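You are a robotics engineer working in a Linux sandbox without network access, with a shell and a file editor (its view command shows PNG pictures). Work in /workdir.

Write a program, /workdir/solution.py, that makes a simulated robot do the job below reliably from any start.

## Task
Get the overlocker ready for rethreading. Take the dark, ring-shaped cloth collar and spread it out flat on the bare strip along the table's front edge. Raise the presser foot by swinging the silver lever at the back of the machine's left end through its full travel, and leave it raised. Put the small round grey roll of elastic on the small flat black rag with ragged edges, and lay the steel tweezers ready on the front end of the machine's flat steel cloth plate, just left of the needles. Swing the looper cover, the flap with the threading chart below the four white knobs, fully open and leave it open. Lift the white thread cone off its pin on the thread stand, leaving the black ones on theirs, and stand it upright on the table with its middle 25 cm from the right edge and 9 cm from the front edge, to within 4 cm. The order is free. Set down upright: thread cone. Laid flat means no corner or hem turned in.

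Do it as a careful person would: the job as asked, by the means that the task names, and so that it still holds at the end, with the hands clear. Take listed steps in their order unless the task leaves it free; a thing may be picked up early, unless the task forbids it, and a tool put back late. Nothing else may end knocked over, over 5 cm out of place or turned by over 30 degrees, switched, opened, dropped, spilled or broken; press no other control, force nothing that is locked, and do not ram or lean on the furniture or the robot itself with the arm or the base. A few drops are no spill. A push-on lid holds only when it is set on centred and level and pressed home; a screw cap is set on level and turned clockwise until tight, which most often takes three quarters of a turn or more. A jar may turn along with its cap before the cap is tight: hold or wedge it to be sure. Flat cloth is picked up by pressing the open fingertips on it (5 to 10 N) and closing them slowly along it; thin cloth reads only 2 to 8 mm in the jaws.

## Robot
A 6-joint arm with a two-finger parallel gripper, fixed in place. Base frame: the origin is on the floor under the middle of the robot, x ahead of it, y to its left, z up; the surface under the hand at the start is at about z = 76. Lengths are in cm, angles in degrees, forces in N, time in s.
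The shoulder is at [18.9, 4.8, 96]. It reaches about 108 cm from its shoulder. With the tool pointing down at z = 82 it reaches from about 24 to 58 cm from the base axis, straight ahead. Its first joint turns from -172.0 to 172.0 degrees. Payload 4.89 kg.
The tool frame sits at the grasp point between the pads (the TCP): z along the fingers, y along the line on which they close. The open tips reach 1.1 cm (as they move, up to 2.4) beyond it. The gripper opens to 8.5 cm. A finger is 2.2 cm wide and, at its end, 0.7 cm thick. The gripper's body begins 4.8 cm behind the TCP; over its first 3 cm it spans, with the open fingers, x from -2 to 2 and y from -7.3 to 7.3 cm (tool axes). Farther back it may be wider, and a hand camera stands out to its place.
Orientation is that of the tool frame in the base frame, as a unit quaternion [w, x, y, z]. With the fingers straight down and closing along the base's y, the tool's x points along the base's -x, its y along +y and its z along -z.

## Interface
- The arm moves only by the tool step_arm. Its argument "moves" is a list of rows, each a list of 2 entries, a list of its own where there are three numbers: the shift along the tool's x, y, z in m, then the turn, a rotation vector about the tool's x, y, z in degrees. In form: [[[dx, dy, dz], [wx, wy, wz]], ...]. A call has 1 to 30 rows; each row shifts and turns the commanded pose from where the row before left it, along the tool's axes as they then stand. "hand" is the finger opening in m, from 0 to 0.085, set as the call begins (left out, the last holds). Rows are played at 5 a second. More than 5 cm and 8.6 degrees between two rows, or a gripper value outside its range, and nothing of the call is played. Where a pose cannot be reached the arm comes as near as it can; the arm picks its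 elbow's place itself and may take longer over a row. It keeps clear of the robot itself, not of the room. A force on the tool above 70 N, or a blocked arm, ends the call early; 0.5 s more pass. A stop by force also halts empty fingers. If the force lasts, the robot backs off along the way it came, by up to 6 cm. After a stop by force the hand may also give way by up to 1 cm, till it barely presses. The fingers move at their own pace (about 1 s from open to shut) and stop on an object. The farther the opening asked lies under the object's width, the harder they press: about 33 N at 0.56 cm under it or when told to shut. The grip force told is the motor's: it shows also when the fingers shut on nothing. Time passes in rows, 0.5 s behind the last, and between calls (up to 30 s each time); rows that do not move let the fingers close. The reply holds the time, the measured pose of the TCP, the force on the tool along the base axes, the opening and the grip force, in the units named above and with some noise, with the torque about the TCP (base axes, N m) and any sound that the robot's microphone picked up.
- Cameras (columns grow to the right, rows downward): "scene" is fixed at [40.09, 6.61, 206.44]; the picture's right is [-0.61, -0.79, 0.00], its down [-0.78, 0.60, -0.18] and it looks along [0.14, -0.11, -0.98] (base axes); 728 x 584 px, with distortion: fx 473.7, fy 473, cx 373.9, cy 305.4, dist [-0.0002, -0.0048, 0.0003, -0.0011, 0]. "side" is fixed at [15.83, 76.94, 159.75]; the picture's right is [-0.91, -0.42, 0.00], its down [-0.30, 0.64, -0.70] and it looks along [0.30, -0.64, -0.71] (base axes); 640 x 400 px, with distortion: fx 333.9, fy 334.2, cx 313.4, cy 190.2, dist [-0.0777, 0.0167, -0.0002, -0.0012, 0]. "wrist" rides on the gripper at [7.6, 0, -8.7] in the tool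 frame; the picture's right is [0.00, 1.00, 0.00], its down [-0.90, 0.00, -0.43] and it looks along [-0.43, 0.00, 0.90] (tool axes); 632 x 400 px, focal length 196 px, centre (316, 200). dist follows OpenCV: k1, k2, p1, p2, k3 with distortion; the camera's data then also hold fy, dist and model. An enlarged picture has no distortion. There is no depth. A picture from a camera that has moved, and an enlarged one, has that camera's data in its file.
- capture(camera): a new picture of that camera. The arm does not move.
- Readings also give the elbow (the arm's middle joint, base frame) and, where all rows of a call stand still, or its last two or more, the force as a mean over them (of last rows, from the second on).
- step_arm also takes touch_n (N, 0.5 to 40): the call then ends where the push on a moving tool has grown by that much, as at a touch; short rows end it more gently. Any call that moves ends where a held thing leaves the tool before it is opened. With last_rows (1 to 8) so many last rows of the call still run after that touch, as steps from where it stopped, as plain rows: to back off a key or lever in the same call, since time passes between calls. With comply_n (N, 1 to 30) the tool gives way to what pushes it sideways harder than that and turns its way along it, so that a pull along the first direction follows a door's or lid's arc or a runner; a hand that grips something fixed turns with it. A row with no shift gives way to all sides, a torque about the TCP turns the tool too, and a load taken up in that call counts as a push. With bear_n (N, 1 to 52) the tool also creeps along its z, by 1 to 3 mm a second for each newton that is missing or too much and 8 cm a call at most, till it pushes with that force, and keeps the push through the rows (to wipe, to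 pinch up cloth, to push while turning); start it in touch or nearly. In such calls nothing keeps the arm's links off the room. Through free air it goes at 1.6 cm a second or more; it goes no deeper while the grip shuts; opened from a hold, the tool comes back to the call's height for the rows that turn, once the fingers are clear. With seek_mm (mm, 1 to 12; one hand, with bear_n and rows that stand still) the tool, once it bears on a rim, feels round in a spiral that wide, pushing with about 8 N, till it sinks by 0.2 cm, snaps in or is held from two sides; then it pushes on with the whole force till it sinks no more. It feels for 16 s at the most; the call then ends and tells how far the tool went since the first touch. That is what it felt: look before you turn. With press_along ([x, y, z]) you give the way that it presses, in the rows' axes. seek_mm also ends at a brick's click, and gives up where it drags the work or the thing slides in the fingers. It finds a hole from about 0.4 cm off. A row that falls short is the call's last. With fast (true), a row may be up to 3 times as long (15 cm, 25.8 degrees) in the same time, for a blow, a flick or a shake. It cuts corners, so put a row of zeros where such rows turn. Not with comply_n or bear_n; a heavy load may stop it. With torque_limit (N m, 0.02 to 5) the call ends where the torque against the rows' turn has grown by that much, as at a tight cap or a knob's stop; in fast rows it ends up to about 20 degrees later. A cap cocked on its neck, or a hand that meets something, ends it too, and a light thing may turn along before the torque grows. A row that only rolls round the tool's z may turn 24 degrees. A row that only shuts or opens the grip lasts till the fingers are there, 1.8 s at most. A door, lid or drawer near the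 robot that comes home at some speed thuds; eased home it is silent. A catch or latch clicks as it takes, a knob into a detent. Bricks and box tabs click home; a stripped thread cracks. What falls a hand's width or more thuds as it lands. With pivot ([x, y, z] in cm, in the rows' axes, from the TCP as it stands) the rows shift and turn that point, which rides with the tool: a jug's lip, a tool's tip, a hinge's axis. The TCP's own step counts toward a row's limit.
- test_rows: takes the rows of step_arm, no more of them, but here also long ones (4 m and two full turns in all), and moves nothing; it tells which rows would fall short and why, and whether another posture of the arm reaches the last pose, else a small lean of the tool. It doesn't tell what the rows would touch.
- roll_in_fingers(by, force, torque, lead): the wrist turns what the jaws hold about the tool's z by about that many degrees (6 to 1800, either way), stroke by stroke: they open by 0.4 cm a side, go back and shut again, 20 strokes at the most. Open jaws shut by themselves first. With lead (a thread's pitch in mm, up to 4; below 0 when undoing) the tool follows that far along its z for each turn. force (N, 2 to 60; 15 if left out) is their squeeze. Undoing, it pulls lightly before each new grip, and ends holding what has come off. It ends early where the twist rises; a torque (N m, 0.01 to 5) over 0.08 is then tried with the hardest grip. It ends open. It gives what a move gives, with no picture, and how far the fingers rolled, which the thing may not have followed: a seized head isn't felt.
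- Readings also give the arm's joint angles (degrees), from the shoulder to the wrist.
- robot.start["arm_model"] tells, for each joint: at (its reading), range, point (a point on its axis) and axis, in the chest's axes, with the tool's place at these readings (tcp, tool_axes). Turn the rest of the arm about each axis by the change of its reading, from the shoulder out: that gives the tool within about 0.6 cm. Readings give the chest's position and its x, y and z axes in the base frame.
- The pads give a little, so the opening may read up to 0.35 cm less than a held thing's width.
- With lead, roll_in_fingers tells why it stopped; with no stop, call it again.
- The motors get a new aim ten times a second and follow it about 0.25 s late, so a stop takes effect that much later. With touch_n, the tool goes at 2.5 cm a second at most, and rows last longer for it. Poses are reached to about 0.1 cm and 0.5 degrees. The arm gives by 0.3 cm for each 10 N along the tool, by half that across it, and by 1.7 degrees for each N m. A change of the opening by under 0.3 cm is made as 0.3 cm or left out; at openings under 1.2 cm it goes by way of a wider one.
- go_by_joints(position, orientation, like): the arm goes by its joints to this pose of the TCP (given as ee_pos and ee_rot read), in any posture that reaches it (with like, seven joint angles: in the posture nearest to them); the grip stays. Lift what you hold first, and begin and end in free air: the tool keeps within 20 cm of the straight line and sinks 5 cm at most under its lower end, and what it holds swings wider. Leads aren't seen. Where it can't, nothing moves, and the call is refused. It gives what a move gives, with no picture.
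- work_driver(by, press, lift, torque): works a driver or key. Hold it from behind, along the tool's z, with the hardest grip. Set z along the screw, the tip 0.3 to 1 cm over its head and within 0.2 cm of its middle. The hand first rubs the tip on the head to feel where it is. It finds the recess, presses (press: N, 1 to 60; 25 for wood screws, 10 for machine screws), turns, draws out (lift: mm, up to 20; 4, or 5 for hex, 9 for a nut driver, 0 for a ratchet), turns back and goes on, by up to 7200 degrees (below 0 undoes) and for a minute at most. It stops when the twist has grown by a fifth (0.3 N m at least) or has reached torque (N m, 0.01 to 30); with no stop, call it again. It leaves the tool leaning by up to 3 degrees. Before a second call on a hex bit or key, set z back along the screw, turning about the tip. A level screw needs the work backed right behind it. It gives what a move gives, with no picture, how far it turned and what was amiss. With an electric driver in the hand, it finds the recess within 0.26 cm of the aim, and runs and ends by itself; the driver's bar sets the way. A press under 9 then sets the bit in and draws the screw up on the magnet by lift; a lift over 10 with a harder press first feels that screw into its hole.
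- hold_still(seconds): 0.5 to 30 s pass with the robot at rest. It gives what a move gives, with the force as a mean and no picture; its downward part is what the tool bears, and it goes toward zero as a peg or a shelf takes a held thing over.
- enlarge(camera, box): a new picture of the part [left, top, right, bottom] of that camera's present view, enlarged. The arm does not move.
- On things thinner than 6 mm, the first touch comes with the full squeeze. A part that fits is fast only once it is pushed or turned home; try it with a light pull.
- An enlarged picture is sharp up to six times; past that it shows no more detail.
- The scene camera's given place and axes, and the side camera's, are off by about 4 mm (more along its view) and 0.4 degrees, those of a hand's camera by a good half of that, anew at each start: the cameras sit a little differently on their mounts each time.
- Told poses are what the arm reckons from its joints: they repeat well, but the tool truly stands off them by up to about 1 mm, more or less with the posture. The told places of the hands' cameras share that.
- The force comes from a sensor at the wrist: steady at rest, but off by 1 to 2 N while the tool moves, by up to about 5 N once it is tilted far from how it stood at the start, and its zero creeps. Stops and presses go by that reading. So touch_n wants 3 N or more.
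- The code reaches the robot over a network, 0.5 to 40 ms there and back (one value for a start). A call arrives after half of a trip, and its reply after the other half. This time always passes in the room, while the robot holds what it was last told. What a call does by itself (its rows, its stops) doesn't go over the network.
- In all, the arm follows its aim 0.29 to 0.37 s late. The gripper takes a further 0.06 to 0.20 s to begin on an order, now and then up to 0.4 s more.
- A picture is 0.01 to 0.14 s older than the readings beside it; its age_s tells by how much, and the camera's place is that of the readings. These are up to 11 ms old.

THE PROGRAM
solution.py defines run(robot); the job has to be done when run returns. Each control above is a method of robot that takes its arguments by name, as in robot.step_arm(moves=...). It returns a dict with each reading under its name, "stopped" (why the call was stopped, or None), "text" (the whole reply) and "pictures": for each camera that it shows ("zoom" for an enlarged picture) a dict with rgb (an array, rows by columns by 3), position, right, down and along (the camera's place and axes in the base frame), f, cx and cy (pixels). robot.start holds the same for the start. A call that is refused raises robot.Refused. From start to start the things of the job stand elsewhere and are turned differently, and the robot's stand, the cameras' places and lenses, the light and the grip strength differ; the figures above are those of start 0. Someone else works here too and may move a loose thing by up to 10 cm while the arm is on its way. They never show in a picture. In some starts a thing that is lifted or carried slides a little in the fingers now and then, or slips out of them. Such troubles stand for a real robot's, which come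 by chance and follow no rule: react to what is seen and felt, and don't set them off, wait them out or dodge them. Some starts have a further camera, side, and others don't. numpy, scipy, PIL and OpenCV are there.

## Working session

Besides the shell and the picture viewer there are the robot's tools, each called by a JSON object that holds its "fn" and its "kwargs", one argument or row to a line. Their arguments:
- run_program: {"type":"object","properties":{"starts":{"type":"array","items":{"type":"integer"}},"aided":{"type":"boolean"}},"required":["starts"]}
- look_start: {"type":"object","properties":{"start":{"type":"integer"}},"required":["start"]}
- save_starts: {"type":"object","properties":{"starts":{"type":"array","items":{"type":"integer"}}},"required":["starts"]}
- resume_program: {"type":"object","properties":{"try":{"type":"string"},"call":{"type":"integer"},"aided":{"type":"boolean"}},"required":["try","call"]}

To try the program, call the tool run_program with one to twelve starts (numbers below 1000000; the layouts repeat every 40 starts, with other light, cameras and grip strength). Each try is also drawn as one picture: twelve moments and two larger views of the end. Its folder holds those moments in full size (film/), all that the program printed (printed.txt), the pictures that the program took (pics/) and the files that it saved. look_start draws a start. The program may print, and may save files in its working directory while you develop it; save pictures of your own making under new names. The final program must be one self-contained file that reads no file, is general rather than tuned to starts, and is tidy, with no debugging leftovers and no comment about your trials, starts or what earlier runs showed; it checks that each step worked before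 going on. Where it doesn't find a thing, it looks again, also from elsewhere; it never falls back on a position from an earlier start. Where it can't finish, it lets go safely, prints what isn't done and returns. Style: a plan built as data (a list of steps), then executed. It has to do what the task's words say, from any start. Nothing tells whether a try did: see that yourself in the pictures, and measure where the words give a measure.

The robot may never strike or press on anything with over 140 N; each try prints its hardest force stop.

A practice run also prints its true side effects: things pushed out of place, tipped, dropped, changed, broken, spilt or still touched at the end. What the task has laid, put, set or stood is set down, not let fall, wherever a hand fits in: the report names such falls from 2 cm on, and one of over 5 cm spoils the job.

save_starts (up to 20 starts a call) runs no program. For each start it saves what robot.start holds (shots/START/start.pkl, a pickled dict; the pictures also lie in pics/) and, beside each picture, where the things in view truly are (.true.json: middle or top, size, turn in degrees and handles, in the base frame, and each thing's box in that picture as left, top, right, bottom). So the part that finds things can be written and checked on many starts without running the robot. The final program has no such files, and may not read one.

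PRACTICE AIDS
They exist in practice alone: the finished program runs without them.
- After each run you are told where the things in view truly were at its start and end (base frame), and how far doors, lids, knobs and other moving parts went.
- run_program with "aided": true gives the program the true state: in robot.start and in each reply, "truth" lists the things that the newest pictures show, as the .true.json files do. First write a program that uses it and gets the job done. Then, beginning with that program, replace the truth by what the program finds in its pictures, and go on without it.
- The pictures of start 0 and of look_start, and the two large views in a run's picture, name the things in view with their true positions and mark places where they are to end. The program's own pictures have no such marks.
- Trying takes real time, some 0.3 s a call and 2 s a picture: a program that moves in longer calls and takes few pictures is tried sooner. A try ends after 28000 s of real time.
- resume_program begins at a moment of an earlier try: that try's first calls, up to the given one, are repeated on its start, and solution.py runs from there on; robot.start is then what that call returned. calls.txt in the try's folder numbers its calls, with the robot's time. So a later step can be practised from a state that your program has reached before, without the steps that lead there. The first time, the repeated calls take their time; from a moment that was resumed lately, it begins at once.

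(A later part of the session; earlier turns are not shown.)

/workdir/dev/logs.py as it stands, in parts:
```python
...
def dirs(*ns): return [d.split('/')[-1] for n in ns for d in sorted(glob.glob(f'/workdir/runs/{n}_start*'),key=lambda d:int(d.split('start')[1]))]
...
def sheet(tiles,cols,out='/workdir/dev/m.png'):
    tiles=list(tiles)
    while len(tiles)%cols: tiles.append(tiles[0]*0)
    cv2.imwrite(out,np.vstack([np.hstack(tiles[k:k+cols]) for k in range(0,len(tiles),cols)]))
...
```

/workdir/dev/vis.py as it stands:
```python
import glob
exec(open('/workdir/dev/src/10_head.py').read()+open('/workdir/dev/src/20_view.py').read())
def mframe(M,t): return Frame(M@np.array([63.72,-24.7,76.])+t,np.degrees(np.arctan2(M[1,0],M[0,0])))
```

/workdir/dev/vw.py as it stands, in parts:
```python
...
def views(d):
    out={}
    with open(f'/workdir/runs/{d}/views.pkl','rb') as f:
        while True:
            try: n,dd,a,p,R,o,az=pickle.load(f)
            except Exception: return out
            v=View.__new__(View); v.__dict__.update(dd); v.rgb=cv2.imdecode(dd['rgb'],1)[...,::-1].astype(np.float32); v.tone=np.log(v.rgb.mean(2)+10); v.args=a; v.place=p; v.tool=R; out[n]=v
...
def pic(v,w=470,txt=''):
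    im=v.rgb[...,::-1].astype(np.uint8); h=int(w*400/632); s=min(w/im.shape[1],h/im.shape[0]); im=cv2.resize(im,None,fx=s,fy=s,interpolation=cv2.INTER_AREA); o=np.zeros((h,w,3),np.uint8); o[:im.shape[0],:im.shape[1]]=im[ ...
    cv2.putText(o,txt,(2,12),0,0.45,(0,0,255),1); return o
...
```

{"fn": "run_program", "kwargs": {
  "starts": [201,206,212,214,223,229,235,239]
}}

```text
start 201: the program ran to its end; ended at 248 s after 142 calls; force stops 0; side effects: none; picture: runs/041_start201/film.png
truly, at the start (base frame, cm): collar middle [63.3, -1.9, 80.2], its own corners [[61.8, 0.7, 76.1], [60.1, -6.4, 77.1], [66.8, -6.6, 82.6], [68.8, 2.4, 76.3]], 67% lying open; sewing table front top [35.5, -9.0, 76.0], turned -90.0 degrees; foot lifter lever middle [83.0, -5.2, 95.0], turned to -0.0 degrees (shut 0.0, open 40.0); elastic roll middle [53.8, -27.6, 76.6], turned -90.0 degrees; rag middle [60.2, -47.3, 76.2], its own corners [[58.2, -38.6, 76.1], [55.3, -53.9, 76.2], [65.9, -54.8, 76.1], [64.4, -40.1, 76.1]], 100% lying open; tweezers middle [46.2, -26.4, 76.4], turned -56.0 degrees; cloth plate top [66.0, -7.0, 82.5], turned -90.0 degrees; looper cover middle [66.7, -23.4, 84.5], turned to -0.0 degrees (shut 0.0, open 80.0); part-used thread cone middle [78.2, -57.4, 98.4], turned -30.0 degrees; lamp head middle [65.2, -12.2, 108.6], turned to 0.0 degrees (shut -50.0, open 50.0); lamp neck middle [74.7, -23.2, 105.2], turned to 0.0 degrees (shut -25.0, open 70.0); left needle tension knob middle [65.8, -19.9, 93.7], turned to 0.0 degrees (shut -120.0, open 120.0); foot pressure screw middle [75.8, -11.0, 100.6], turned to 0.0 degrees (shut -180.0, open 180.0); right needle tension knob middle [65.8, -23.1, 93.7], turned to 0.0 degrees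 (shut -120.0, open 120.0); upper looper tension knob middle [65.8, -26.3, 93.7], turned to 0.0 degrees (shut -120.0, open 120.0); oil plug middle [77.4, -20.5, 99.6], turned -90.0 degrees
truly, at the end (base frame, cm): collar middle [38.1, 22.9, 76.3], its own corners [[34.2, 29.3, 76.1], [31.3, 17.9, 76.1], [42.7, 16.9, 76.2], [43.0, 32.3, 76.1]], 100% lying open; sewing table front top [35.5, -9.0, 76.0], turned -90.0 degrees; foot lifter lever middle [83.0, -6.1, 92.6], turned to 40.0 degrees (shut 0.0, open 40.0); elastic roll middle [60.4, -47.1, 76.7], turned -90.0 degrees; rag middle [60.2, -47.8, 76.1], its own corners [[58.1, -39.1, 76.1], [55.3, -54.4, 76.1], [65.9, -55.3, 76.1], [64.3, -40.6, 76.1]], 100% lying open; tweezers middle [66.2, -6.3, 82.9], turned 56.0 degrees; cloth plate top [66.0, -7.0, 82.5], turned -90.0 degrees; looper cover middle [59.8, -23.4, 79.2], turned to 80.0 degrees (shut 0.0, open 80.0); part-used thread cone middle [29.7, -45.1, 82.4], turned -12.0 degrees; threading wire middle [61.3, -31.4, 76.2], turned -92.0 degrees; lower looper tension knob middle [65.8, -29.5, 93.7], turned to 0.0 degrees (shut -120.0, open 120.0)
truly, parts that move: foot lifter lever turns from 0 (shut) to 40 (open) degrees: -0 at the start, -0 to 40 on the way, 40 at the end; looper cover turns from 0 (shut) to 80 (open) degrees: -0 at the start, -0 to 80 on the way, 80 at the end; lamp head turns from -50 (shut) to 50 (open) degrees: 0 at the start, 0 to 0 on the way, 0 at the end; lamp neck turns from -25 (shut) to 70 (open) degrees: 0 at the start, 0 to 0 on the way, 0 at the end; left needle tension knob turns from -120 (shut) to 120 (open) degrees: 0 at the start, 0 to 0 on the way, 0 at the end; foot pressure screw turns from -180 (shut) to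 180 (open) degrees: 0 at the start, 0 to 0 on the way, 0 at the end; right needle tension knob turns from -120 (shut) to 120 (open) degrees: 0 at the start, 0 to 0 on the way, 0 at the end; upper looper tension knob turns from -120 (shut) to 120 (open) degrees: 0 at the start, 0 to 0 on the way, 0 at the end
All done.

start 206: the program ran to its end; ended at 311 s after 173 calls; force stops 0; side effects: none; picture: runs/041_start206/film.png
truly, at the start (base frame, cm): collar middle [68.3, -6.9, 80.2], its own corners [[66.8, -4.3, 76.1], [65.1, -11.4, 77.1], [71.8, -11.6, 82.6], [73.8, -2.6, 76.3]], 67% lying open; sewing table front top [40.5, -14.0, 76.0], turned -90.0 degrees; foot lifter lever middle [88.0, -10.2, 95.0], turned to -0.0 degrees (shut 0.0, open 40.0); elastic roll middle [48.2, -33.4, 76.6], turned -60.0 degrees; rag middle [65.2, -52.3, 76.2], its own corners [[63.2, -43.6, 76.1], [60.3, -58.9, 76.2], [70.9, -59.8, 76.1], [69.4, -45.1, 76.1]], 100% lying open; tweezers middle [62.2, -32.4, 76.4], turned -82.0 degrees; cloth plate top [71.0, -12.0, 82.5], turned -90.0 degrees; looper cover middle [71.7, -28.4, 84.5], turned to -0.0 degrees (shut 0.0, open 80.0); part-used thread cone middle [83.2, -62.4, 98.4], turned -30.0 degrees; lamp head middle [70.2, -17.2, 108.6], turned to 0.0 degrees (shut -50.0, open 50.0); right needle tension knob middle [70.8, -28.1, 93.7], turned to 0.0 degrees (shut -120.0, open 120.0); left needle tension knob middle [70.8, -24.9, 93.7], turned to 0.0 degrees (shut -120.0, open 120.0); upper looper tension knob middle [70.8, -31.3, 93.7], turned to 0.0 degrees (shut -120.0, open 120.0); lower looper tension knob middle [70.8, -34.5, 93.7], turned to 0.0 degrees (shut -120.0, open 120.0); machine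 thread middle [75.8, -43.5, 106.5]; lamp neck middle [79.7, -28.2, 105.2], turned to 0.0 degrees (shut -25.0, open 70.0)
truly, at the end (base frame, cm): collar middle [42.0, 17.7, 76.3], its own corners [[37.9, 24.0, 76.1], [35.5, 12.8, 76.1], [46.8, 11.6, 76.1], [46.6, 27.0, 76.1]], 100% lying open; sewing table front top [40.5, -14.0, 76.0], turned -90.0 degrees; foot lifter lever middle [88.0, -11.1, 92.6], turned to 40.0 degrees (shut 0.0, open 40.0); elastic roll middle [65.5, -52.5, 76.7], turned -61.0 degrees; rag middle [65.2, -52.3, 76.1], its own corners [[63.2, -43.6, 76.1], [60.3, -58.9, 76.2], [70.9, -59.8, 76.1], [69.4, -45.1, 76.1]], 100% lying open; tweezers middle [71.2, -11.0, 82.9], turned 57.0 degrees; cloth plate top [71.0, -12.0, 82.5], turned -90.0 degrees; looper cover middle [64.8, -28.4, 79.2], turned to 80.0 degrees (shut 0.0, open 80.0); part-used thread cone middle [34.7, -50.1, 82.4], turned -12.0 degrees; lower looper tension knob middle [70.8, -34.5, 93.7], turned to 0.0 degrees (shut -120.0, open 120.0)
truly, parts that move: foot lifter lever turns from 0 (shut) to 40 (open) degrees: -0 at the start, -0 to 40 on the way, 40 at the end; looper cover turns from 0 (shut) to 80 (open) degrees: -0 at the start, -0 to 80 on the way, 80 at the end; lamp head turns from -50 (shut) to 50 (open) degrees: 0 at the start, 0 to 0 on the way, 0 at the end; right needle tension knob turns from -120 (shut) to 120 (open) degrees: 0 at the start, 0 to 0 on the way, 0 at the end; left needle tension knob turns from -120 (shut) to 120 (open) degrees: 0 at the start, 0 to 0 on the way, 0 at the end; upper looper tension knob turns from -120 (shut) to 120 (open) degrees: 0 at the start, 0 to 0 on the way, 0 at the end; lower looper tension knob turns from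 -120 (shut) to 120 (open) degrees: 0 at the start, 0 to 0 on the way, 0 at the end; lamp neck turns from -25 (shut) to 70 (open) degrees: 0 at the start, 0 to 0 on the way, 0 at the end
put the roll of elastic on the rag: Trouble('the fingers closed to 0.00 cm, which is not the thing')
lay the tweezers on the cloth plate: Trouble('stopped in row 11: the held thing left the tool; the commanded pose is now the measured one')
All done.

start 212: the program ran to its end; ended at 591 s after 435 calls; force stops 0; side effects: cone tipped; picture: runs/041_start212/film.png
truly, at the start (base frame, cm): collar middle [63.3, 28.1, 80.2], its own corners [[61.8, 30.7, 76.1], [60.2, 23.6, 77.1], [66.8, 23.4, 82.6], [68.8, 32.4, 76.3]], 67% lying open; sewing table front top [35.5, 21.0, 76.0], turned -90.0 degrees; foot lifter lever middle [83.0, 24.8, 95.0], turned to -0.0 degrees (shut 0.0, open 40.0); elastic roll middle [51.7, 5.2, 76.6], turned 167.0 degrees; rag middle [60.3, -17.3, 76.2], its own corners [[58.2, -8.6, 76.1], [55.3, -23.9, 76.2], [65.9, -24.8, 76.1], [64.4, -10.1, 76.1]], 100% lying open; tweezers middle [57.2, 2.6, 76.4], turned -82.0 degrees; cloth plate top [66.0, 23.0, 82.5], turned -90.0 degrees; looper cover middle [66.7, 6.6, 84.5], turned to -0.0 degrees (shut 0.0, open 80.0); part-used thread cone middle [78.2, -27.4, 98.4], turned -30.0 degrees; lamp head middle [65.2, 17.8, 108.6], turned to 0.0 degrees (shut -50.0, open 50.0); foot pressure screw middle [75.8, 19.0, 100.6], turned to 0.0 degrees (shut -180.0, open 180.0); left needle tension knob middle [65.8, 10.1, 93.7], turned to 0.0 degrees (shut -120.0, open 120.0)
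truly, at the end (base frame, cm): collar middle [36.2, 48.7, 76.3], its own corners [[32.8, 55.5, 76.2], [29.2, 44.3, 76.1], [40.5, 42.2, 76.1], [41.7, 57.7, 76.1]], 100% lying open; sewing table front top [35.5, 21.0, 76.0], turned -90.0 degrees; foot lifter lever middle [83.0, 23.9, 92.6], turned to 40.0 degrees (shut 0.0, open 40.0); elastic roll middle [60.5, -17.2, 76.7], turned 167.0 degrees; rag middle [60.3, -17.3, 76.1], its own corners [[58.2, -8.6, 76.1], [55.3, -23.9, 76.1], [66.0, -24.8, 76.1], [64.4, -10.1, 76.1]], 100% lying open; tweezers middle [66.3, 23.2, 82.9], turned -121.0 degrees; cloth plate top [66.0, 23.0, 82.5], turned -90.0 degrees; looper cover middle [59.8, 6.6, 79.2], turned to 80.0 degrees (shut 0.0, open 80.0); part-used thread cone middle [30.4, -14.1, 77.9], turned 57.0 degrees; lower looper tension knob middle [65.8, 0.5, 93.7], turned to 0.0 degrees (shut -120.0, open 120.0); needle magnet middle [70.4, -6.5, 98.8], turned -70.0 degrees; machine thread middle [70.8, -8.5, 106.5]; upper looper tension knob middle [65.8, 3.7, 93.7], turned to 0.0 degrees (shut -120.0, open 120.0); plus key middle [68.0, -7.4, 84.0], slid to -0.0 (shut 0.0, open 0.2); right needle tension knob middle [65.8, 6.9, 93.7], turned to 0.0 degrees (shut -120.0, open 120.0); minus key middle [68.0, -3.0, 84.0], slid to -0.0 (shut 0.0, open 0.2)
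truly, parts that move: foot lifter lever turns from 0 (shut) to 40 (open) degrees: -0 at the start, -0 to 40 on the way, 40 at the end; looper cover turns from 0 (shut) to 80 (open) degrees: -0 at the start, -0 to 80 on the way, 80 at the end; lamp head turns from -50 (shut) to 50 (open) degrees: 0 at the start, 0 to 0 on the way, 0 at the end; foot pressure screw turns from -180 (shut) to 180 (open) degrees: 0 at the start, 0 to 0 on the way, 0 at the end; left needle tension knob turns from -120 (shut) to 120 (open) degrees: 0 at the start, 0 to 0 on the way, 0 at the end; needle bar slides from 0 (shut) to 20 (open) mm: 0 at the start, 0 to 0 on the way, 0 at the end; presser foot slides from 0 (shut) to 8 (open) mm: -0 at the start, -0 to 8 on the way, 8 at the end; upper looper tension knob turns from -120 (shut) to 120 (open) degrees: 0 at the start, 0 to 0 on the way, 0 at the end
stand the white cone on the table: Trouble('stopped in row 11: the held thing left the tool; the commanded pose is now the measured one')
stand the white cone on the table: Trouble('the white cone was not found')
stand the white cone on the table: Trouble('the white cone was not found')
stand the white cone on the table: Trouble('the white cone was not found')
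stand the white cone on the table: Trouble('the white cone was not found')
stand the white cone on the table: Trouble('the white cone was not found')
stand the white cone on the table: Trouble('the white cone was not found')
stand the white cone on the table: Trouble('the white cone was not found')
stand the white cone on the table: Trouble('the white cone was not found')
stand the white cone on the table: Trouble('the white cone was not found')
stand the white cone on the table: Trouble('the white cone was not found')
stand the white cone on the table: Trouble('the white cone was not found')
stand the white cone on the table: Trouble('the white cone was not found')
stand the white cone on the table: Trouble('the white cone was not found')
Not done: stand the white cone on the table

start 214: the program ran to its end; ended at 363 s after 198 calls; force stops 0; side effects: none; picture: runs/041_start214/film.png
truly, at the start (base frame, cm): collar middle [63.3, -11.9, 80.2], its own corners [[61.8, -9.3, 76.1], [60.1, -16.4, 77.1], [66.8, -16.6, 82.6], [68.8, -7.6, 76.3]], 67% lying open; sewing table front top [35.5, -19.0, 76.0], turned -90.0 degrees; foot lifter lever middle [83.0, -15.2, 95.0], turned to -0.0 degrees (shut 0.0, open 40.0); elastic roll middle [47.8, -37.3, 76.6], turned -84.0 degrees; rag middle [60.2, -57.3, 76.2], its own corners [[58.2, -48.6, 76.1], [55.3, -63.9, 76.2], [65.9, -64.8, 76.1], [64.4, -50.1, 76.1]], 100% lying open; tweezers middle [57.2, -37.4, 76.4], turned -82.0 degrees; cloth plate top [66.0, -17.0, 82.5], turned -90.0 degrees; looper cover middle [66.7, -33.4, 84.5], turned to -0.0 degrees (shut 0.0, open 80.0); part-used thread cone middle [78.2, -67.4, 98.4], turned -30.0 degrees; lamp head middle [65.2, -22.2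, 108.6], turned to 0.0 degrees (shut -50.0, open 50.0)
truly, at the end (base frame, cm): collar middle [37.0, 11.6, 76.3], its own corners [[31.7, 16.9, 76.4], [32.0, 5.3, 76.2], [42.7, 6.7, 76.2], [39.6, 21.8, 76.1]], 100% lying open; sewing table front top [35.5, -19.0, 76.0], turned -90.0 degrees; foot lifter lever middle [83.0, -16.1, 92.6], turned to 40.0 degrees (shut 0.0, open 40.0); elastic roll middle [60.4, -57.2, 76.7], turned -84.0 degrees; rag middle [60.2, -58.7, 76.1], its own corners [[58.3, -50.0, 76.1], [55.1, -65.2, 76.1], [65.8, -66.4, 76.1], [64.5, -51.6, 76.1]], 100% lying open; tweezers middle [66.4, -16.9, 82.9], turned -119.0 degrees; cloth plate top [66.0, -17.0, 82.5], turned -90.0 degrees; looper cover middle [59.8, -33.4, 79.2], turned to 80.0 degrees (shut 0.0, open 80.0); part-used thread cone middle [29.9, -55.3, 82.4], turned -15.0 degrees; threading wire middle [61.3, -41.4, 76.2], turned -92.0 degrees; lower looper tension knob middle [65.8, -39.5, 93.7], turned to 0.0 degrees (shut -120.0, open 120.0)
truly, parts that move: foot lifter lever turns from 0 (shut) to 40 (open) degrees: -0 at the start, -0 to 40 on the way, 40 at the end; looper cover turns from 0 (shut) to 80 (open) degrees: -0 at the start, -0 to 80 on the way, 80 at the end; lamp head turns from -50 (shut) to 50 (open) degrees: 0 at the start, 0 to 0 on the way, 0 at the end; needle bar slides from 0 (shut) to 20 (open) mm: 0 at the start, 0 to 0 on the way, 0 at the end; left needle tension knob turns from -120 (shut) to 120 (open) degrees: 0 at the start, 0 to 0 on the way, 0 at the end; presser foot slides from 0 (shut) to 8 (open) mm: -0 at the start, -0 to 8 on the way, 8 at the end; upper looper tension knob turns from -120 (shut) to 120 (open) degrees: 0 at the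 start, 0 to 0 on the way, 0 at the end; right needle tension knob turns from -120 (shut) to 120 (open) degrees: 0 at the start, 0 to 0 on the way, 0 at the end
All done.

start 223: the program ran to its end; ended at 247 s after 145 calls; force stops 0; side effects: none; picture: runs/041_start223/film.png
truly, at the start (base frame, cm): collar middle [63.3, 8.1, 80.2], its own corners [[61.8, 10.7, 76.1], [60.1, 3.6, 77.1], [66.8, 3.4, 82.6], [68.8, 12.4, 76.3]], 67% lying open; sewing table front top [35.5, 1.0, 76.0], turned -90.0 degrees; foot lifter lever middle [83.0, 4.8, 95.0], turned to -0.0 degrees (shut 0.0, open 40.0); elastic roll middle [50.3, -16.2, 76.6], turned -83.0 degrees; rag middle [60.2, -37.3, 76.2], its own corners [[58.2, -28.6, 76.1], [55.3, -43.9, 76.2], [65.9, -44.8, 76.1], [64.4, -30.1, 76.1]], 100% lying open; tweezers middle [45.7, -20.1, 76.4], turned -85.0 degrees; cloth plate top [66.0, 3.0, 82.5], turned -90.0 degrees; looper cover middle [66.7, -13.4, 84.5], turned to -0.0 degrees (shut 0.0, open 80.0); part-used thread cone middle [78.2, -47.4, 98.4], turned -30.0 degrees; lamp head middle [65.2, -2.2, 108.6], turned to 0.0 degrees (shut -50.0, open 50.0); foot pressure screw middle [75.8, -1.0, 100.6], turned to 0.0 degrees (shut -180.0, open 180.0); left needle tension knob middle [65.8, -9.9, 93.7], turned to 0.0 degrees (shut -120.0, open 120.0); right needle tension knob middle [65.8, -13.1, 93.7], turned to 0.0 degrees (shut -120.0, open 120.0); lamp neck middle [74.7, -13.2, 105.2], turned to 0.0 degrees (shut -25.0, open 70.0); needle bar middle [69.1, -1.6, 87.6], slid to 0.0 (shut 0.0, open 2.0); upper looper tension knob middle [65.8, -16.3, 93.7], turned to 0.0 degrees (shut -120.0, open 120.0)
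truly, at the end (base frame, cm): collar middle [37.1, 33.6, 76.3], its own corners [[33.3, 40.0, 76.1], [30.5, 28.6, 76.1], [41.8, 27.5, 76.1], [41.9, 43.0, 76.1]], 100% lying open; sewing table front top [35.5, 1.0, 76.0], turned -90.0 degrees; foot lifter lever middle [83.0, 3.9, 92.6], turned to 40.0 degrees (shut 0.0, open 40.0); elastic roll middle [60.3, -37.3, 76.7], turned -89.0 degrees; rag middle [60.2, -37.5, 76.1], its own corners [[58.3, -28.8, 76.1], [55.3, -44.0, 76.1], [65.8, -45.1, 76.1], [64.5, -30.3, 76.1]], 100% lying open; tweezers middle [66.1, 3.6, 82.9], turned 56.0 degrees; cloth plate top [66.0, 3.0, 82.5], turned -90.0 degrees; looper cover middle [59.8, -13.4, 79.2], turned to 80.0 degrees (shut 0.0, open 80.0); part-used thread cone middle [31.5, -33.5, 82.4], turned -3.0 degrees; threading wire middle [61.3, -21.4, 76.2], turned -92.0 degrees; lower looper tension knob middle [65.8, -19.5, 93.7], turned to 0.0 degrees (shut -120.0, open 120.0); plus key middle [68.0, -27.4, 84.0], slid to -0.0 (shut 0.0, open 0.2); taped pin magnet middle [60.8, -15.5, 76.8], turned -96.0 degrees; upper looper tension knob middle [65.8, -16.3, 93.7], turned to 0.0 degrees (shut -120.0, open 120.0); auto key middle [68.0, -27.4, 81.5], slid to -0.0 (shut 0.0, open 0.2); minus key middle [68.0, -23.0, 84.0], slid to -0.0 (shut 0.0, open 0.2)
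truly, parts that move: foot lifter lever turns from 0 (shut) to 40 (open) degrees: -0 at the start, -0 to 40 on the way, 40 at the end; looper cover turns from 0 (shut) to 80 (open) degrees: -0 at the start, -0 to 80 on the way, 80 at the end; lamp head turns from -50 (shut) to 50 (open) degrees: 0 at the start, 0 to 0 on the way, 0 at the end; foot pressure screw turns from -180 (shut) to 180 (open) degrees: 0 at the start, 0 to 0 on the way, 0 at the end; left needle tension knob turns from -120 (shut) to 120 (open) degrees: 0 at the start, 0 to 0 on the way, 0 at the end; right needle tension knob turns from -120 (shut) to 120 (open) degrees: 0 at the start, 0 to 0 on the way, 0 at the end; lamp neck turns from -25 (shut) to 70 (open) degrees: 0 at the start, 0 to 0 on the way, 0 at the end; needle bar slides from 0 (shut) to 20 (open) mm: 0 at the start, 0 to 0 on the way, 0 at the end
put the roll of elastic on the rag: Trouble('the fingers closed to 0.00 cm, which is not the thing')
All done.

start 229: the program ran to its end; ended at 320 s after 178 calls; force stops 0; side effects: none; picture: runs/041_start229/film.png
truly, at the start (base frame, cm): collar middle [63.3, 8.1, 80.2], its own corners [[61.8, 10.7, 76.1], [60.1, 3.6, 77.1], [66.8, 3.4, 82.6], [68.8, 12.5, 76.3]], 67% lying open; sewing table front top [35.5, 1.0, 76.0], turned -90.0 degrees; foot lifter lever middle [83.0, 4.8, 95.0], turned to -0.0 degrees (shut 0.0, open 40.0); elastic roll middle [45.4, -18.6, 76.6], turned 100.0 degrees; rag middle [60.3, -37.3, 76.2], its own corners [[58.2, -28.6, 76.1], [55.4, -43.9, 76.2], [66.0, -44.8, 76.1], [64.4, -30.1, 76.1]], 100% lying open; tweezers middle [57.2, -17.4, 76.4], turned -82.0 degrees; cloth plate top [66.0, 3.0, 82.5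], turned -90.0 degrees; looper cover middle [66.7, -13.3, 84.5], turned to -0.0 degrees (shut 0.0, open 80.0); part-used thread cone middle [78.2, -47.4, 98.4], turned -30.0 degrees
truly, at the end (base frame, cm): collar middle [37.9, 33.5, 76.3], its own corners [[34.2, 39.7, 76.1], [31.0, 28.5, 76.1], [42.3, 27.7, 76.1], [42.8, 43.2, 76.1]], 100% lying open; sewing table front top [35.5, 1.0, 76.0], turned -90.0 degrees; foot lifter lever middle [83.0, 3.9, 92.6], turned to 40.0 degrees (shut 0.0, open 40.0); elastic roll middle [60.4, -37.2, 76.7], turned 100.0 degrees; rag middle [60.2, -37.5, 76.1], its own corners [[58.1, -28.8, 76.1], [55.3, -44.1, 76.1], [66.0, -45.0, 76.1], [64.4, -30.3, 76.1]], 100% lying open; tweezers middle [66.3, 3.3, 82.9], turned -122.0 degrees; cloth plate top [66.0, 3.0, 82.5], turned -90.0 degrees; looper cover middle [59.8, -13.3, 79.2], turned to 80.0 degrees (shut 0.0, open 80.0); part-used thread cone middle [30.3, -33.2, 82.4], turned -2.0 degrees; lower looper tension knob middle [65.8, -19.5, 93.7], turned to 0.0 degrees (shut -120.0, open 120.0); taped pin magnet middle [60.8, -15.5, 76.8], turned -96.0 degrees; plus key middle [68.0, -27.4, 84.0], slid to -0.0 (shut 0.0, open 0.2); upper looper tension knob middle [65.8, -16.3, 93.7], turned to 0.0 degrees (shut -120.0, open 120.0)
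truly, parts that move: foot lifter lever turns from 0 (shut) to 40 (open) degrees: -0 at the start, -0 to 40 on the way, 40 at the end; looper cover turns from 0 (shut) to 80 (open) degrees: -0 at the start, -0 to 80 on the way, 80 at the end; lower looper tension knob turns from -120 (shut) to 120 (open) degrees: 0 at the start, 0 to 0 on the way, 0 at the end; upper looper tension knob turns from -120 (shut) to 120 (open) degrees: 0 at the start, 0 to 0 on the way, 0 at the end; right needle tension knob turns from -120 (shut) to 120 (open) degrees: 0 at the start, 0 to 0 on the way, 0 at the end; lamp neck turns from -25 (shut) to 70 (open) degrees: 0 at the start, 0 to 0 on the way, 0 at the end; needle bar slides from 0 (shut) to 20 (open) mm: 0 at the start, 0 to 0 on the way, 0 at the end; lamp head turns from -50 (shut) to 50 (open) degrees: 0 at the start, 0 to 0 on the way, 0 at the end
All done.

start 235: the program ran to its end; ended at 305 s after 171 calls; force stops 0; side effects: none; picture: runs/041_start235/film.png
truly, at the start (base frame, cm): collar middle [63.3, -21.9, 80.2], its own corners [[61.8, -19.3, 76.1], [60.1, -26.4, 77.1], [66.8, -26.6, 82.6], [68.8, -17.6, 76.3]], 67% lying open; sewing table front top [35.5, -29.0, 76.0], turned -90.0 degrees; foot lifter lever middle [83.0, -25.2, 95.0], turned to -0.0 degrees (shut 0.0, open 40.0); elastic roll middle [43.7, -49.5, 76.6], turned -17.0 degrees; rag middle [60.2, -67.3, 76.2], its own corners [[58.2, -58.6, 76.1], [55.3, -73.9, 76.2], [65.9, -74.8, 76.1], [64.4, -60.1, 76.1]], 100% lying open; tweezers middle [52.9, -51.6, 76.4], turned -117.0 degrees; cloth plate top [66.0, -27.0, 82.5], turned -90.0 degrees; looper cover middle [66.7, -43.4, 84.5], turned to -0.0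 degrees (shut 0.0, open 80.0); part-used thread cone middle [78.2, -77.4, 98.4], turned -30.0 degrees; lamp head middle [65.2, -32.2, 108.6], turned to 0.0 degrees (shut -50.0, open 50.0); left needle tension knob middle [65.8, -39.9, 93.7], turned to 0.0 degrees (shut -120.0, open 120.0); right needle tension knob middle [65.8, -43.1, 93.7], turned to 0.0 degrees (shut -120.0, open 120.0); upper looper tension knob middle [65.8, -46.3, 93.7], turned to 0.0 degrees (shut -120.0, open 120.0); lower looper tension knob middle [65.8, -49.5, 93.7], turned to 0.0 degrees (shut -120.0, open 120.0); lamp neck middle [74.7, -43.2, 105.2], turned to 0.0 degrees (shut -25.0, open 70.0); machine thread middle [70.7, -58.5, 106.5]
truly, at the end (base frame, cm): collar middle [37.2, 0.1, 76.3], its own corners [[35.2, 7.1, 76.1], [29.3, -2.7, 77.0], [39.9, -6.9, 76.1], [44.4, 8.0, 76.1]], 100% lying open; sewing table front top [35.5, -29.0, 76.0], turned -90.0 degrees; foot lifter lever middle [83.0, -26.1, 92.6], turned to 40.0 degrees (shut 0.0, open 40.0); elastic roll middle [60.4, -67.2, 76.7], turned -17.0 degrees; rag middle [60.1, -67.5, 76.2], its own corners [[58.1, -58.8, 76.1], [55.2, -74.1, 76.2], [65.8, -75.1, 76.1], [64.4, -60.3, 76.1]], 100% lying open; tweezers middle [65.9, -26.6, 82.7], turned 59.0 degrees; cloth plate top [66.0, -27.0, 82.5], turned -90.0 degrees; looper cover middle [59.8, -43.4, 79.2], turned to 80.0 degrees (shut 0.0, open 80.0); part-used thread cone middle [29.4, -64.6, 82.4], turned 12.0 degrees; threading wire middle [61.3, -51.4, 76.2], turned -92.0 degrees; lower looper tension knob middle [65.8, -49.5, 93.7], turned to 0.0 degrees (shut -120.0, open 120.0)
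truly, parts that move: foot lifter lever turns from 0 (shut) to 40 (open) degrees: -0 at the start, -0 to 40 on the way, 40 at the end; looper cover turns from 0 (shut) to 80 (open) degrees: -0 at the start, -0 to 80 on the way, 80 at the end; lamp head turns from -50 (shut) to 50 (open) degrees: 0 at the start, 0 to 0 on the way, 0 at the end; left needle tension knob turns from -120 (shut) to 120 (open) degrees: 0 at the start, 0 to 0 on the way, 0 at the end; right needle tension knob turns from -120 (shut) to 120 (open) degrees: 0 at the start, 0 to 0 on the way, 0 at the end; upper looper tension knob turns from -120 (shut) to 120 (open) degrees: 0 at the start, 0 to 0 on the way, 0 at the end; lower looper tension knob turns from -120 (shut) to 120 (open) degrees: 0 at the start, 0 to 0 on the way, 0 at the end; lamp neck turns from -25 (shut) to 70 (open) degrees: 0 at the start, 0 to 0 on the way, 0 at the end
lay the tweezers on the cloth plate: Trouble('stopped in row 17: the held thing left the tool; the commanded pose is now the measured one')
All done.

start 239: the program ran to its end; ended at 261 s after 148 calls; force stops 0; side effects: none; picture: runs/041_start239/film.png
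truly, at the start (base frame, cm): collar middle [68.3, -6.9, 80.2], its own corners [[66.8, -4.3, 76.1], [65.1, -11.4, 77.1], [71.8, -11.6, 82.6], [73.8, -2.5, 76.3]], 67% lying open; sewing table front top [40.5, -14.0, 76.0], turned -90.0 degrees; foot lifter lever middle [88.0, -10.2, 95.0], turned to -0.0 degrees (shut 0.0, open 40.0); elastic roll middle [49.8, -31.0, 76.6], turned 97.0 degrees; rag middle [65.3, -52.3, 76.2], its own corners [[63.2, -43.6, 76.1], [60.4, -58.9, 76.2], [71.0, -59.8, 76.1], [69.4, -45.1, 76.1]], 100% lying open; tweezers middle [62.2, -32.4, 76.4], turned -82.0 degrees; cloth plate top [71.0, -12.0, 82.5], turned -90.0 degrees; looper cover middle [71.7, -28.3, 84.5], turned to -0.0 degrees (shut 0.0, open 80.0); part-used thread cone middle [83.2, -62.4, 98.4], turned -30.0 degrees; lamp head middle [70.2, -17.2, 108.6], turned to 0.0 degrees (shut -50.0, open 50.0); foot pressure screw middle [80.8, -16.0, 100.6], turned to 0.0 degrees (shut -180.0, open 180.0); left needle tension knob middle [70.8, -24.9, 93.7], turned to 0.0 degrees (shut -120.0, open 120.0); lamp neck middle [79.7, -28.2, 105.2], turned to 0.0 degrees (shut -25.0, open 70.0)
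truly, at the end (base frame, cm): collar middle [41.2, 20.1, 76.2], its own corners [[37.2, 26.4, 76.3], [34.4, 15.1, 76.1], [45.8, 14.1, 76.1], [45.9, 29.7, 76.1]], 100% lying open; sewing table front top [40.5, -14.0, 76.0], turned -90.0 degrees; foot lifter lever middle [88.0, -11.1, 92.6], turned to 40.0 degrees (shut 0.0, open 40.0); elastic roll middle [65.4, -52.2, 76.7], turned 97.0 degrees; rag middle [65.2, -52.5, 76.1], its own corners [[63.3, -43.8, 76.1], [60.2, -59.0, 76.2], [70.8, -60.2, 76.1], [69.5, -45.4, 76.1]], 100% lying open; tweezers middle [71.1, -11.8, 82.9], turned -121.0 degrees; cloth plate top [71.0, -12.0, 82.5], turned -90.0 degrees; looper cover middle [64.8, -28.3, 79.2], turned to 80.0 degrees (shut 0.0, open 80.0); part-used thread cone middle [36.4, -48.8, 82.4], turned -11.0 degrees; lower looper tension knob middle [70.8, -34.5, 93.7], turned to 0.0 degrees (shut -120.0, open 120.0); taped pin magnet middle [65.8, -30.5, 76.8], turned -96.0 degrees; upper looper tension knob middle [70.8, -31.3, 93.7], turned to 0.0 degrees (shut -120.0, open 120.0); plus key middle [73.0, -42.4, 84.0], slid to -0.0 (shut 0.0, open 0.2); auto key middle [73.0, -42.4, 81.5], slid to -0.0 (shut 0.0, open 0.2)
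truly, parts that move: foot lifter lever turns from 0 (shut) to 40 (open) degrees: -0 at the start, -0 to 40 on the way, 40 at the end; looper cover turns from 0 (shut) to 80 (open) degrees: -0 at the start, -0 to 80 on the way, 80 at the end; lamp head turns from -50 (shut) to 50 (open) degrees: 0 at the start, 0 to 0 on the way, 0 at the end; foot pressure screw turns from -180 (shut) to 180 (open) degrees: 0 at the start, 0 to 0 on the way, 0 at the end; left needle tension knob turns from -120 (shut) to 120 (open) degrees: 0 at the start, 0 to 0 on the way, 0 at the end; lamp neck turns from -25 (shut) to 70 (open) degrees: 0 at the start, 0 to 0 on the way, 0 at the end; needle bar slides from 0 (shut) to 20 (open) mm: 0 at the start, 0 to 0 on the way, 0 at the end; presser foot slides from 0 (shut) to 8 (open) mm: -0 at the start, -0 to 8 on the way, 8 at the end
All done.
```

```bash
cd /workdir; grep -n "STEP stand" -A32 runs/041_start212/log.txt | head -60; echo; grep -n -E "find_collar|STEP|CHECK|smooth|lay_out" runs/041_start235/log.txt
```

```text
111:STEP stand the white cone on the table
112-      play 6 None  [-13.91 -18.01  29.94] F [1.0, 1.8, -1.8] op 0.0 t 167.3 
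113-      play 3 None  [ -6.07 -26.64  34.71] F [1.2, 1.6, -2.5] op 0.0 t 168.5 
114-      play 4 None  [ -0.7  -17.26  34.82] F [1.3, 2.0, -2.9] op 0.0 t 170.1 
115-    find_cone #19 [ 14.58 -32.73  15.82]
116-      play 6 8  [  6.27 -32.74  27.35] F [1.1, 1.6, -1.7] op 8.04 t 172.3 
117-      play 9 None {'touch_n': 5} [ 14.28 -32.71  23.82] F [0.5, 1.4, -2.7] op 8.04 t 176.4 
118-      play 4 3  [ 14.27 -32.7   23.82] F [0.6, 1.9, -2.3] op 3.84 t 178.7 
119-      play 11 None {'touch_n': 12} [ 14.36 -32.82  39.64] F [0.6, 1.7, -2.8] op 3.84 t 185.6 
120-    cone_in_hand #20 (array([ 16.45, -32.84,  31.14]), array([-0.21,  0.  ,  0.98]))
121-      play 6 None {'touch_n': 6} [ 12.22 -34.2   39.6 ] F [0.9, 1.8, -2.8] op 3.84 t 188.2 
122-      play 11 None  [  4.21 -32.71  29.86] F [2.1, 1.4, -3.8] op 3.8 t 191.0 
123-      play 31 None {'touch_n': 20} [ -2.56 -38.18  17.48] F [1.5, 1.8, -3.4] op 3.76 t 198.5 
124-      play 7 None  [-12.01 -32.99  17.04] F [0.9, 1.7, -3.4] op 3.76 t 200.5 
125-      play 11 None  [-33.28 -20.55  14.3 ] F [-0.2, 1.3, 0.5] op 3.0 t 203.9 stopped in row 11: the held thing left the tool; the commanded pose is
126-      play 2 None  [-33.29 -20.54  14.34] F [-0.3, 1.5, 1.6] op 2.96 t 205.0 
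127-      play 3 5.46  [-33.29 -20.46  14.48] F [-1.0, 2.5, 7.3] op 5.48 t 206.6 
128-      play 9 None {'touch_n': 15} [-37.47 -25.5   18.87] F [0.2, 1.4, -2.0] op 5.48 t 210.9 
129-      play 12 None  [-16.96 -25.    23.93] F [0.0, -0.4, 0.2] op 5.48 t 213.9 
130:STEP stand the white cone on the table
131-      play 9 None  [-37.44 -25.52  18.96] F [0.6, -0.3, 0.1] op 5.48 t 216.4 
132-    find_cone #21 None
133-      play 3 None  [-38.87 -23.9   18.95] F [0.1, 0.6, -0.2] op 5.48 t 217.8 
134-    find_cone #22 None
135-      play 9 None  [-14.03 -17.89  29.96] F [0.4, 1.0, -1.9] op 5.48 t 220.3 
136-      play 3 None  [ -6.05 -26.71  34.78] F [1.0, 1.6, -2.4] op 5.48 t 221.7 
137-      play 4 None  [ -0.73 -17.28  34.74] F [1.1, 1.3, -3.0] op 5.48 t 223.2 
138-    find_cone #24 None
139-      play 4 None  [ -0.03 -14.52  34.82] F [0.8, 1.7, -2.4] op 5.48 t 225.2 
140-      play 4 None  [ 5.27 -5.38 34.76] F [0.6, 1.5, -2.5] op 5.48 t 226.7 
141-    find_cone #26 None
142-      play 9 None  [-12.17 -36.64  34.68] F [1.2, 2.1, -2.3] op 5.48 t 229.8 
143-      play 4 None  [ -6.66 -27.26  34.72] F [0.9, 1.6, -2.8] op 5.48 t 231.2 
144-    find_cone #28 None
145-      play 2 None  [ -6.68 -27.26  34.71] F [1.2, 1.5, -2.8] op 5.48 t 232.7 
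146-      play 3 7.98  [ -6.68 -27.26  34.71] F [0.9, 1.7, -3.0] op 7.96 t 234.4 
147-      play 9 None {'touch_n': 15} [-11.2 -22.8  39.7] F [1.6, 1.5, -3.0] op 7.96 t 238.6 
148-      play 4 None  [-14.   -17.87  30.02] F [1.2, 1.7, -1.3] op 7.96 t 240.1 
149-      play 7 None  [-17.   -17.93  24.1 ] F [0.0, 0.1, 0.6] op 7.96 t 242.1 
150:STEP stand the white cone on the table
151-      play 9 None  [-37.37 -25.43  18.88] F [0.4, -0.1, 0.5] op 7.96 t 244.6 
152-    find_cone #29 None
153-      play 3 None  [-38.92 -23.84  18.87] F [0.5, 0.4, -0.7] op 7.96 t 245.9 
154-    find_cone #30 None
155-      play 9 None  [-13.93 -18.06  29.99] F [0.8, 1.2, -1.7] op 7.96 t 248.5 
156-      play 3 None  [ -6.03 -26.65  34.74] F [0.8, 2.0, -2.4] op 7.96 t 249.9 
157-      play 4 None  [ -0.71 -17.25  34.69] F [1.6, 1.5, -2.6] op 7.96 t 251.4 
158-    find_cone #32 None
159-      play 4 None  [ -0.11 -14.68  34.79] F [0.7, 1.8, -2.7] op 7.96 t 253.3 
160-      play 4 None  [ 5.33 -5.25 34.77] F [1.8, 1.8, -3.4] op 7.96 t 254.8 
161-    find_cone #34 None
162-      play 9 None  [-12.23 -36.68  34.74] F [1.4, 2.5, -2.2] op 7.96 t 257.5 
163-      play 4 None  [ -6.65 -27.24  34.76] F [1.2, 1.7, -2.8] op 7.96 t 259.0 
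164-    find_cone #36 None
165-      play 2 None  [ -6.65 -27.25  34.77] F [1.4, 1.8, -2.8] op 7.96 t 260.5 
166-      play 3 8.5  [ -6.65 -27.25  34.76] F [1.2, 1.5, -2.8] op 8.53 t 262.1 
167-      play 9 None {'touch_n': 15} [-11.12 -22.73  39.71] F [1.2, 1.7, -3.0] op 8.53 t 266.4 
168-      play 4 None  [-13.96 -18.02  29.93] F [1.1, 1.8, -1.8] op 8.53 t 267.9 
169-      play 7 None  [-17.08 -18.04  24.14] F [0.4, -0.4, 0.3] op 8.53 t 269.9 
170:STEP stand the white cone on the table

1:STEP find the table and the machine
13:CHECK find the table and the machine True
14:STEP put the roll of elastic on the rag
32:CHECK put the roll of elastic on the rag True
33:STEP spread the collar flat on the front strip
48:    find_collar #9 area 115.0 spread 135.1 fit 59 dent 2.88 kink 0.068 U 7.30 mid [-27.44  48.23   0.  ] cut False
49:CHECK spread the collar flat on the front strip False
50:STEP spread the collar flat on the front strip
55:    smooth_out #9 None
57:    find_collar #10 area 116.2 spread 138.8 fit 61 dent 3.14 kink 0.089 U 6.59 mid [-32.05  48.53   0.  ] cut False
58:CHECK spread the collar flat on the front strip False
59:STEP spread the collar flat on the front strip
64:    smooth_out #10 None
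66:    find_collar #11 area 117.2 spread 144.8 fit 66 dent 2.09 kink 0.069 U 5.44 mid [-28.99  48.07   0.  ] cut False
67:CHECK spread the collar flat on the front strip False
68:STEP spread the collar flat on the front strip
73:    smooth_out #11 None
75:    find_collar #12 area 119.8 spread 151.3 fit 70 dent 1.92 kink 0.075 U 4.47 mid [-31.11  46.76   0.  ] cut False
76:CHECK spread the collar flat on the front strip False
77:STEP spread the collar flat on the front strip
82:    smooth_out #12 None
84:    find_collar #13 area 135.4 spread 172.4 fit 83 dent 0.34 kink 0.039 U 0.75 mid [-26.96  45.51   0.  ] cut False
85:CHECK spread the collar flat on the front strip True
86:STEP lay the tweezers on the cloth plate
103:STEP lay the tweezers on the cloth plate
125:CHECK lay the tweezers on the cloth plate True
126:STEP raise the presser foot
137:CHECK raise the presser foot True
138:STEP open the looper cover
154:CHECK open the looper cover True
155:STEP stand the white cone on the table
178:CHECK stand the white cone on the table True
182:CHECK put the roll of elastic on the rag True
184:    find_collar #29 area 135.6 spread 172.7 fit 82 dent 0.32 kink 0.045 U 0.86 mid [-26.94  45.52   0.  ] cut False
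185:CHECK spread the collar flat on the front strip True
190:CHECK lay the tweezers on the cloth plate True
194:CHECK raise the presser foot True
197:CHECK open the looper cover True
200:CHECK stand the white cone on the table True
```

View /workdir/runs/041_start212/film.png

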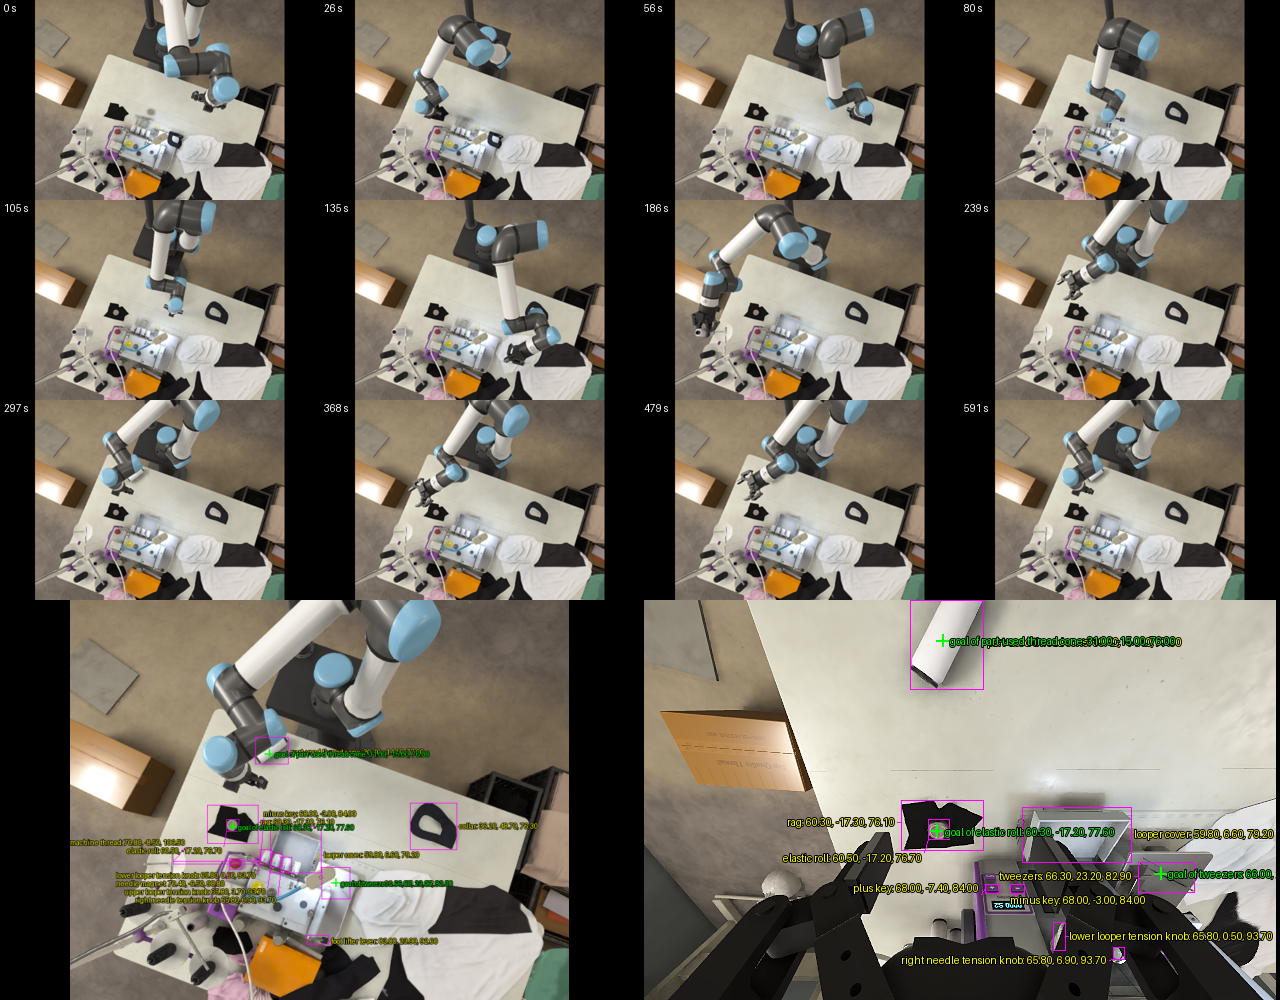

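```bash
cd /workdir; cat dev/vw.py dev/logs.py; ls runs/041_start212 runs/041_start212/pics | head -70; ls -d runs/040*
```

```text
from vis import *
import pickle
from logs import sheet,dirs
def views(d):
    out={}
    with open(f'/workdir/runs/{d}/views.pkl','rb') as f:
        while True:
            try: n,dd,a,p,R,o,az=pickle.load(f)
            except Exception: return out
            v=View.__new__(View); v.__dict__.update(dd); v.rgb=cv2.imdecode(dd['rgb'],1)[...,::-1].astype(np.float32); v.tone=np.log(v.rgb.mean(2)+10); v.args=a; v.place=p; v.tool=R; out[n]=v
def top(v,c,half,z=0.4,size=200,gamma=0.55,txt=''):
    P=grid(c,half,half,2*half/(size-1),z); im=np.dstack([np.nan_to_num(v.sample(P,v.rgb[...,k])) for k in (2,1,0)]); im=(255*(im/255)**gamma).astype(np.uint8).copy()
    cv2.putText(im,txt,(2,12),0,0.4,(200,0,0),1); return im
def pic(v,w=470,txt=''):
    im=v.rgb[...,::-1].astype(np.uint8); h=int(w*400/632); s=min(w/im.shape[1],h/im.shape[0]); im=cv2.resize(im,None,fx=s,fy=s,interpolation=cv2.INTER_AREA); o=np.zeros((h,w,3),np.uint8); o[:im.shape[0],:im.shape[1]]=im[:h,:w]
    cv2.putText(o,txt,(2,12),0,0.45,(0,0,255),1); return o
def logged(d,name):
    return [(int(l.split('#')[1].split()[0]),l.split(None,2)[2].strip()) for l in open(f'/workdir/runs/{d}/log.txt') if l.strip().startswith(name+' #')]
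import pickle,glob,cv2,numpy as np,sys
def read(d):
    L=[]
    with open(f'/workdir/runs/{d}/log2.pkl','rb') as f:
        while True:
            try: L.append(pickle.load(f))
            except Exception: return L
def dirs(*ns): return [d.split('/')[-1] for n in ns for d in sorted(glob.glob(f'/workdir/runs/{n}_start*'),key=lambda d:int(d.split('start')[1]))]
def tile(S,nxt=None,txt='',size=200):
    im=(255*(S['im'][:,:,::-1]/255.)**0.5).astype(np.uint8).copy()
    px=lambda p:tuple(int(v) for v in ((np.array(p[:2])-S['o'])/0.1)[::-1])
    for i,c in enumerate(S.get('C',[])): cv2.putText(im,str(i),px(c),0,0.5,(0,255,0),1)
    if nxt and 'q' in nxt: q=np.array(nxt['q']); cv2.arrowedLine(im,px(q),px(q+2*np.array(nxt['n'])),(0,0,255),2,tipLength=0.3); cv2.circle(im,px(q),3,(0,0,255),-1)
    im=cv2.resize(im,(size,size),interpolation=cv2.INTER_AREA); cv2.putText(im,txt,(2,12),0,0.38,(200,0,0),1); return im
def sheet(tiles,cols,out='/workdir/dev/m.png'):
    tiles=list(tiles)
    while len(tiles)%cols: tiles.append(tiles[0]*0)
    cv2.imwrite(out,np.vstack([np.hstack(tiles[k:k+cols]) for k in range(0,len(tiles),cols)]))
def pairs(*ns):
    for d in dirs(*ns):
        try: L=read(d)
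        except FileNotFoundError: continue
        for k in range(1,len(L)): yield L[k-1][1],L[k][0],L[k][1],(d,k)
flat=lambda S:S['err']<1.0 and S['area']>122
runs/041_start212:
calls.txt
film
film.png
log.txt
pics
printed.txt
solution.py
views.pkl

runs/041_start212/pics:
000_scene.json
000_scene.png
000_side.json
000_side.png
000_wrist.json
000_wrist.png
003_zoom.json
003_zoom.png
007_zoom.json
007_zoom.png
009_zoom.json
009_zoom.png
011_zoom.json
011_zoom.png
014_zoom.json
014_zoom.png
016_zoom.json
016_zoom.png
018_zoom.json
018_zoom.png
031_zoom.json
031_zoom.png
035_zoom.json
035_zoom.png
050_zoom.json
050_zoom.png
058_zoom.json
058_zoom.png
060_zoom.json
060_zoom.png
063_zoom.json
063_zoom.png
083_zoom.json
083_zoom.png
088_zoom.json
088_zoom.png
099_zoom.json
099_zoom.png
102_zoom.json
102_zoom.png
118_zoom.json
118_zoom.png
121_zoom.json
121_zoom.png
123_zoom.json
123_zoom.png
133_zoom.json
133_zoom.png
148_zoom.json
148_zoom.png
150_zoom.json
150_zoom.png
153_zoom.json
153_zoom.png
156_zoom.json
156_zoom.png
158_zoom.json
158_zoom.png
160_zoom.json
runs/040_start0
runs/040_start1
runs/040_start2
runs/040_start5
runs/040_start8
runs/040_start9
```

```bash
cd /workdir/dev; cat > c20.py <<'E'
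from vw import *
T=[]
V=views('041_start212')
for n in (20,21,22): T.append(pic(V[n],420,'212 %d'%n))
for d in dirs('040'):
    V=views(d); ks=sorted(V)[-3:]
    for n in ks: T.append(pic(V[n],420,'%s %d'%(d,n)))
sheet(T[:3]+T[3:][6:],3)
E
python c20.py; cat /workdir/runs/041_start212/calls.txt | sed -n 138,146p | cut -c1-200
```

```text
138 234.4 s test_rows
139 238.6 s step_arm
140 240.1 s step_arm
141 242.1 s step_arm
142 244.6 s step_arm
143 244.6 s enlarge
144 245.9 s step_arm
145 245.9 s enlarge
146 248.5 s step_arm
```

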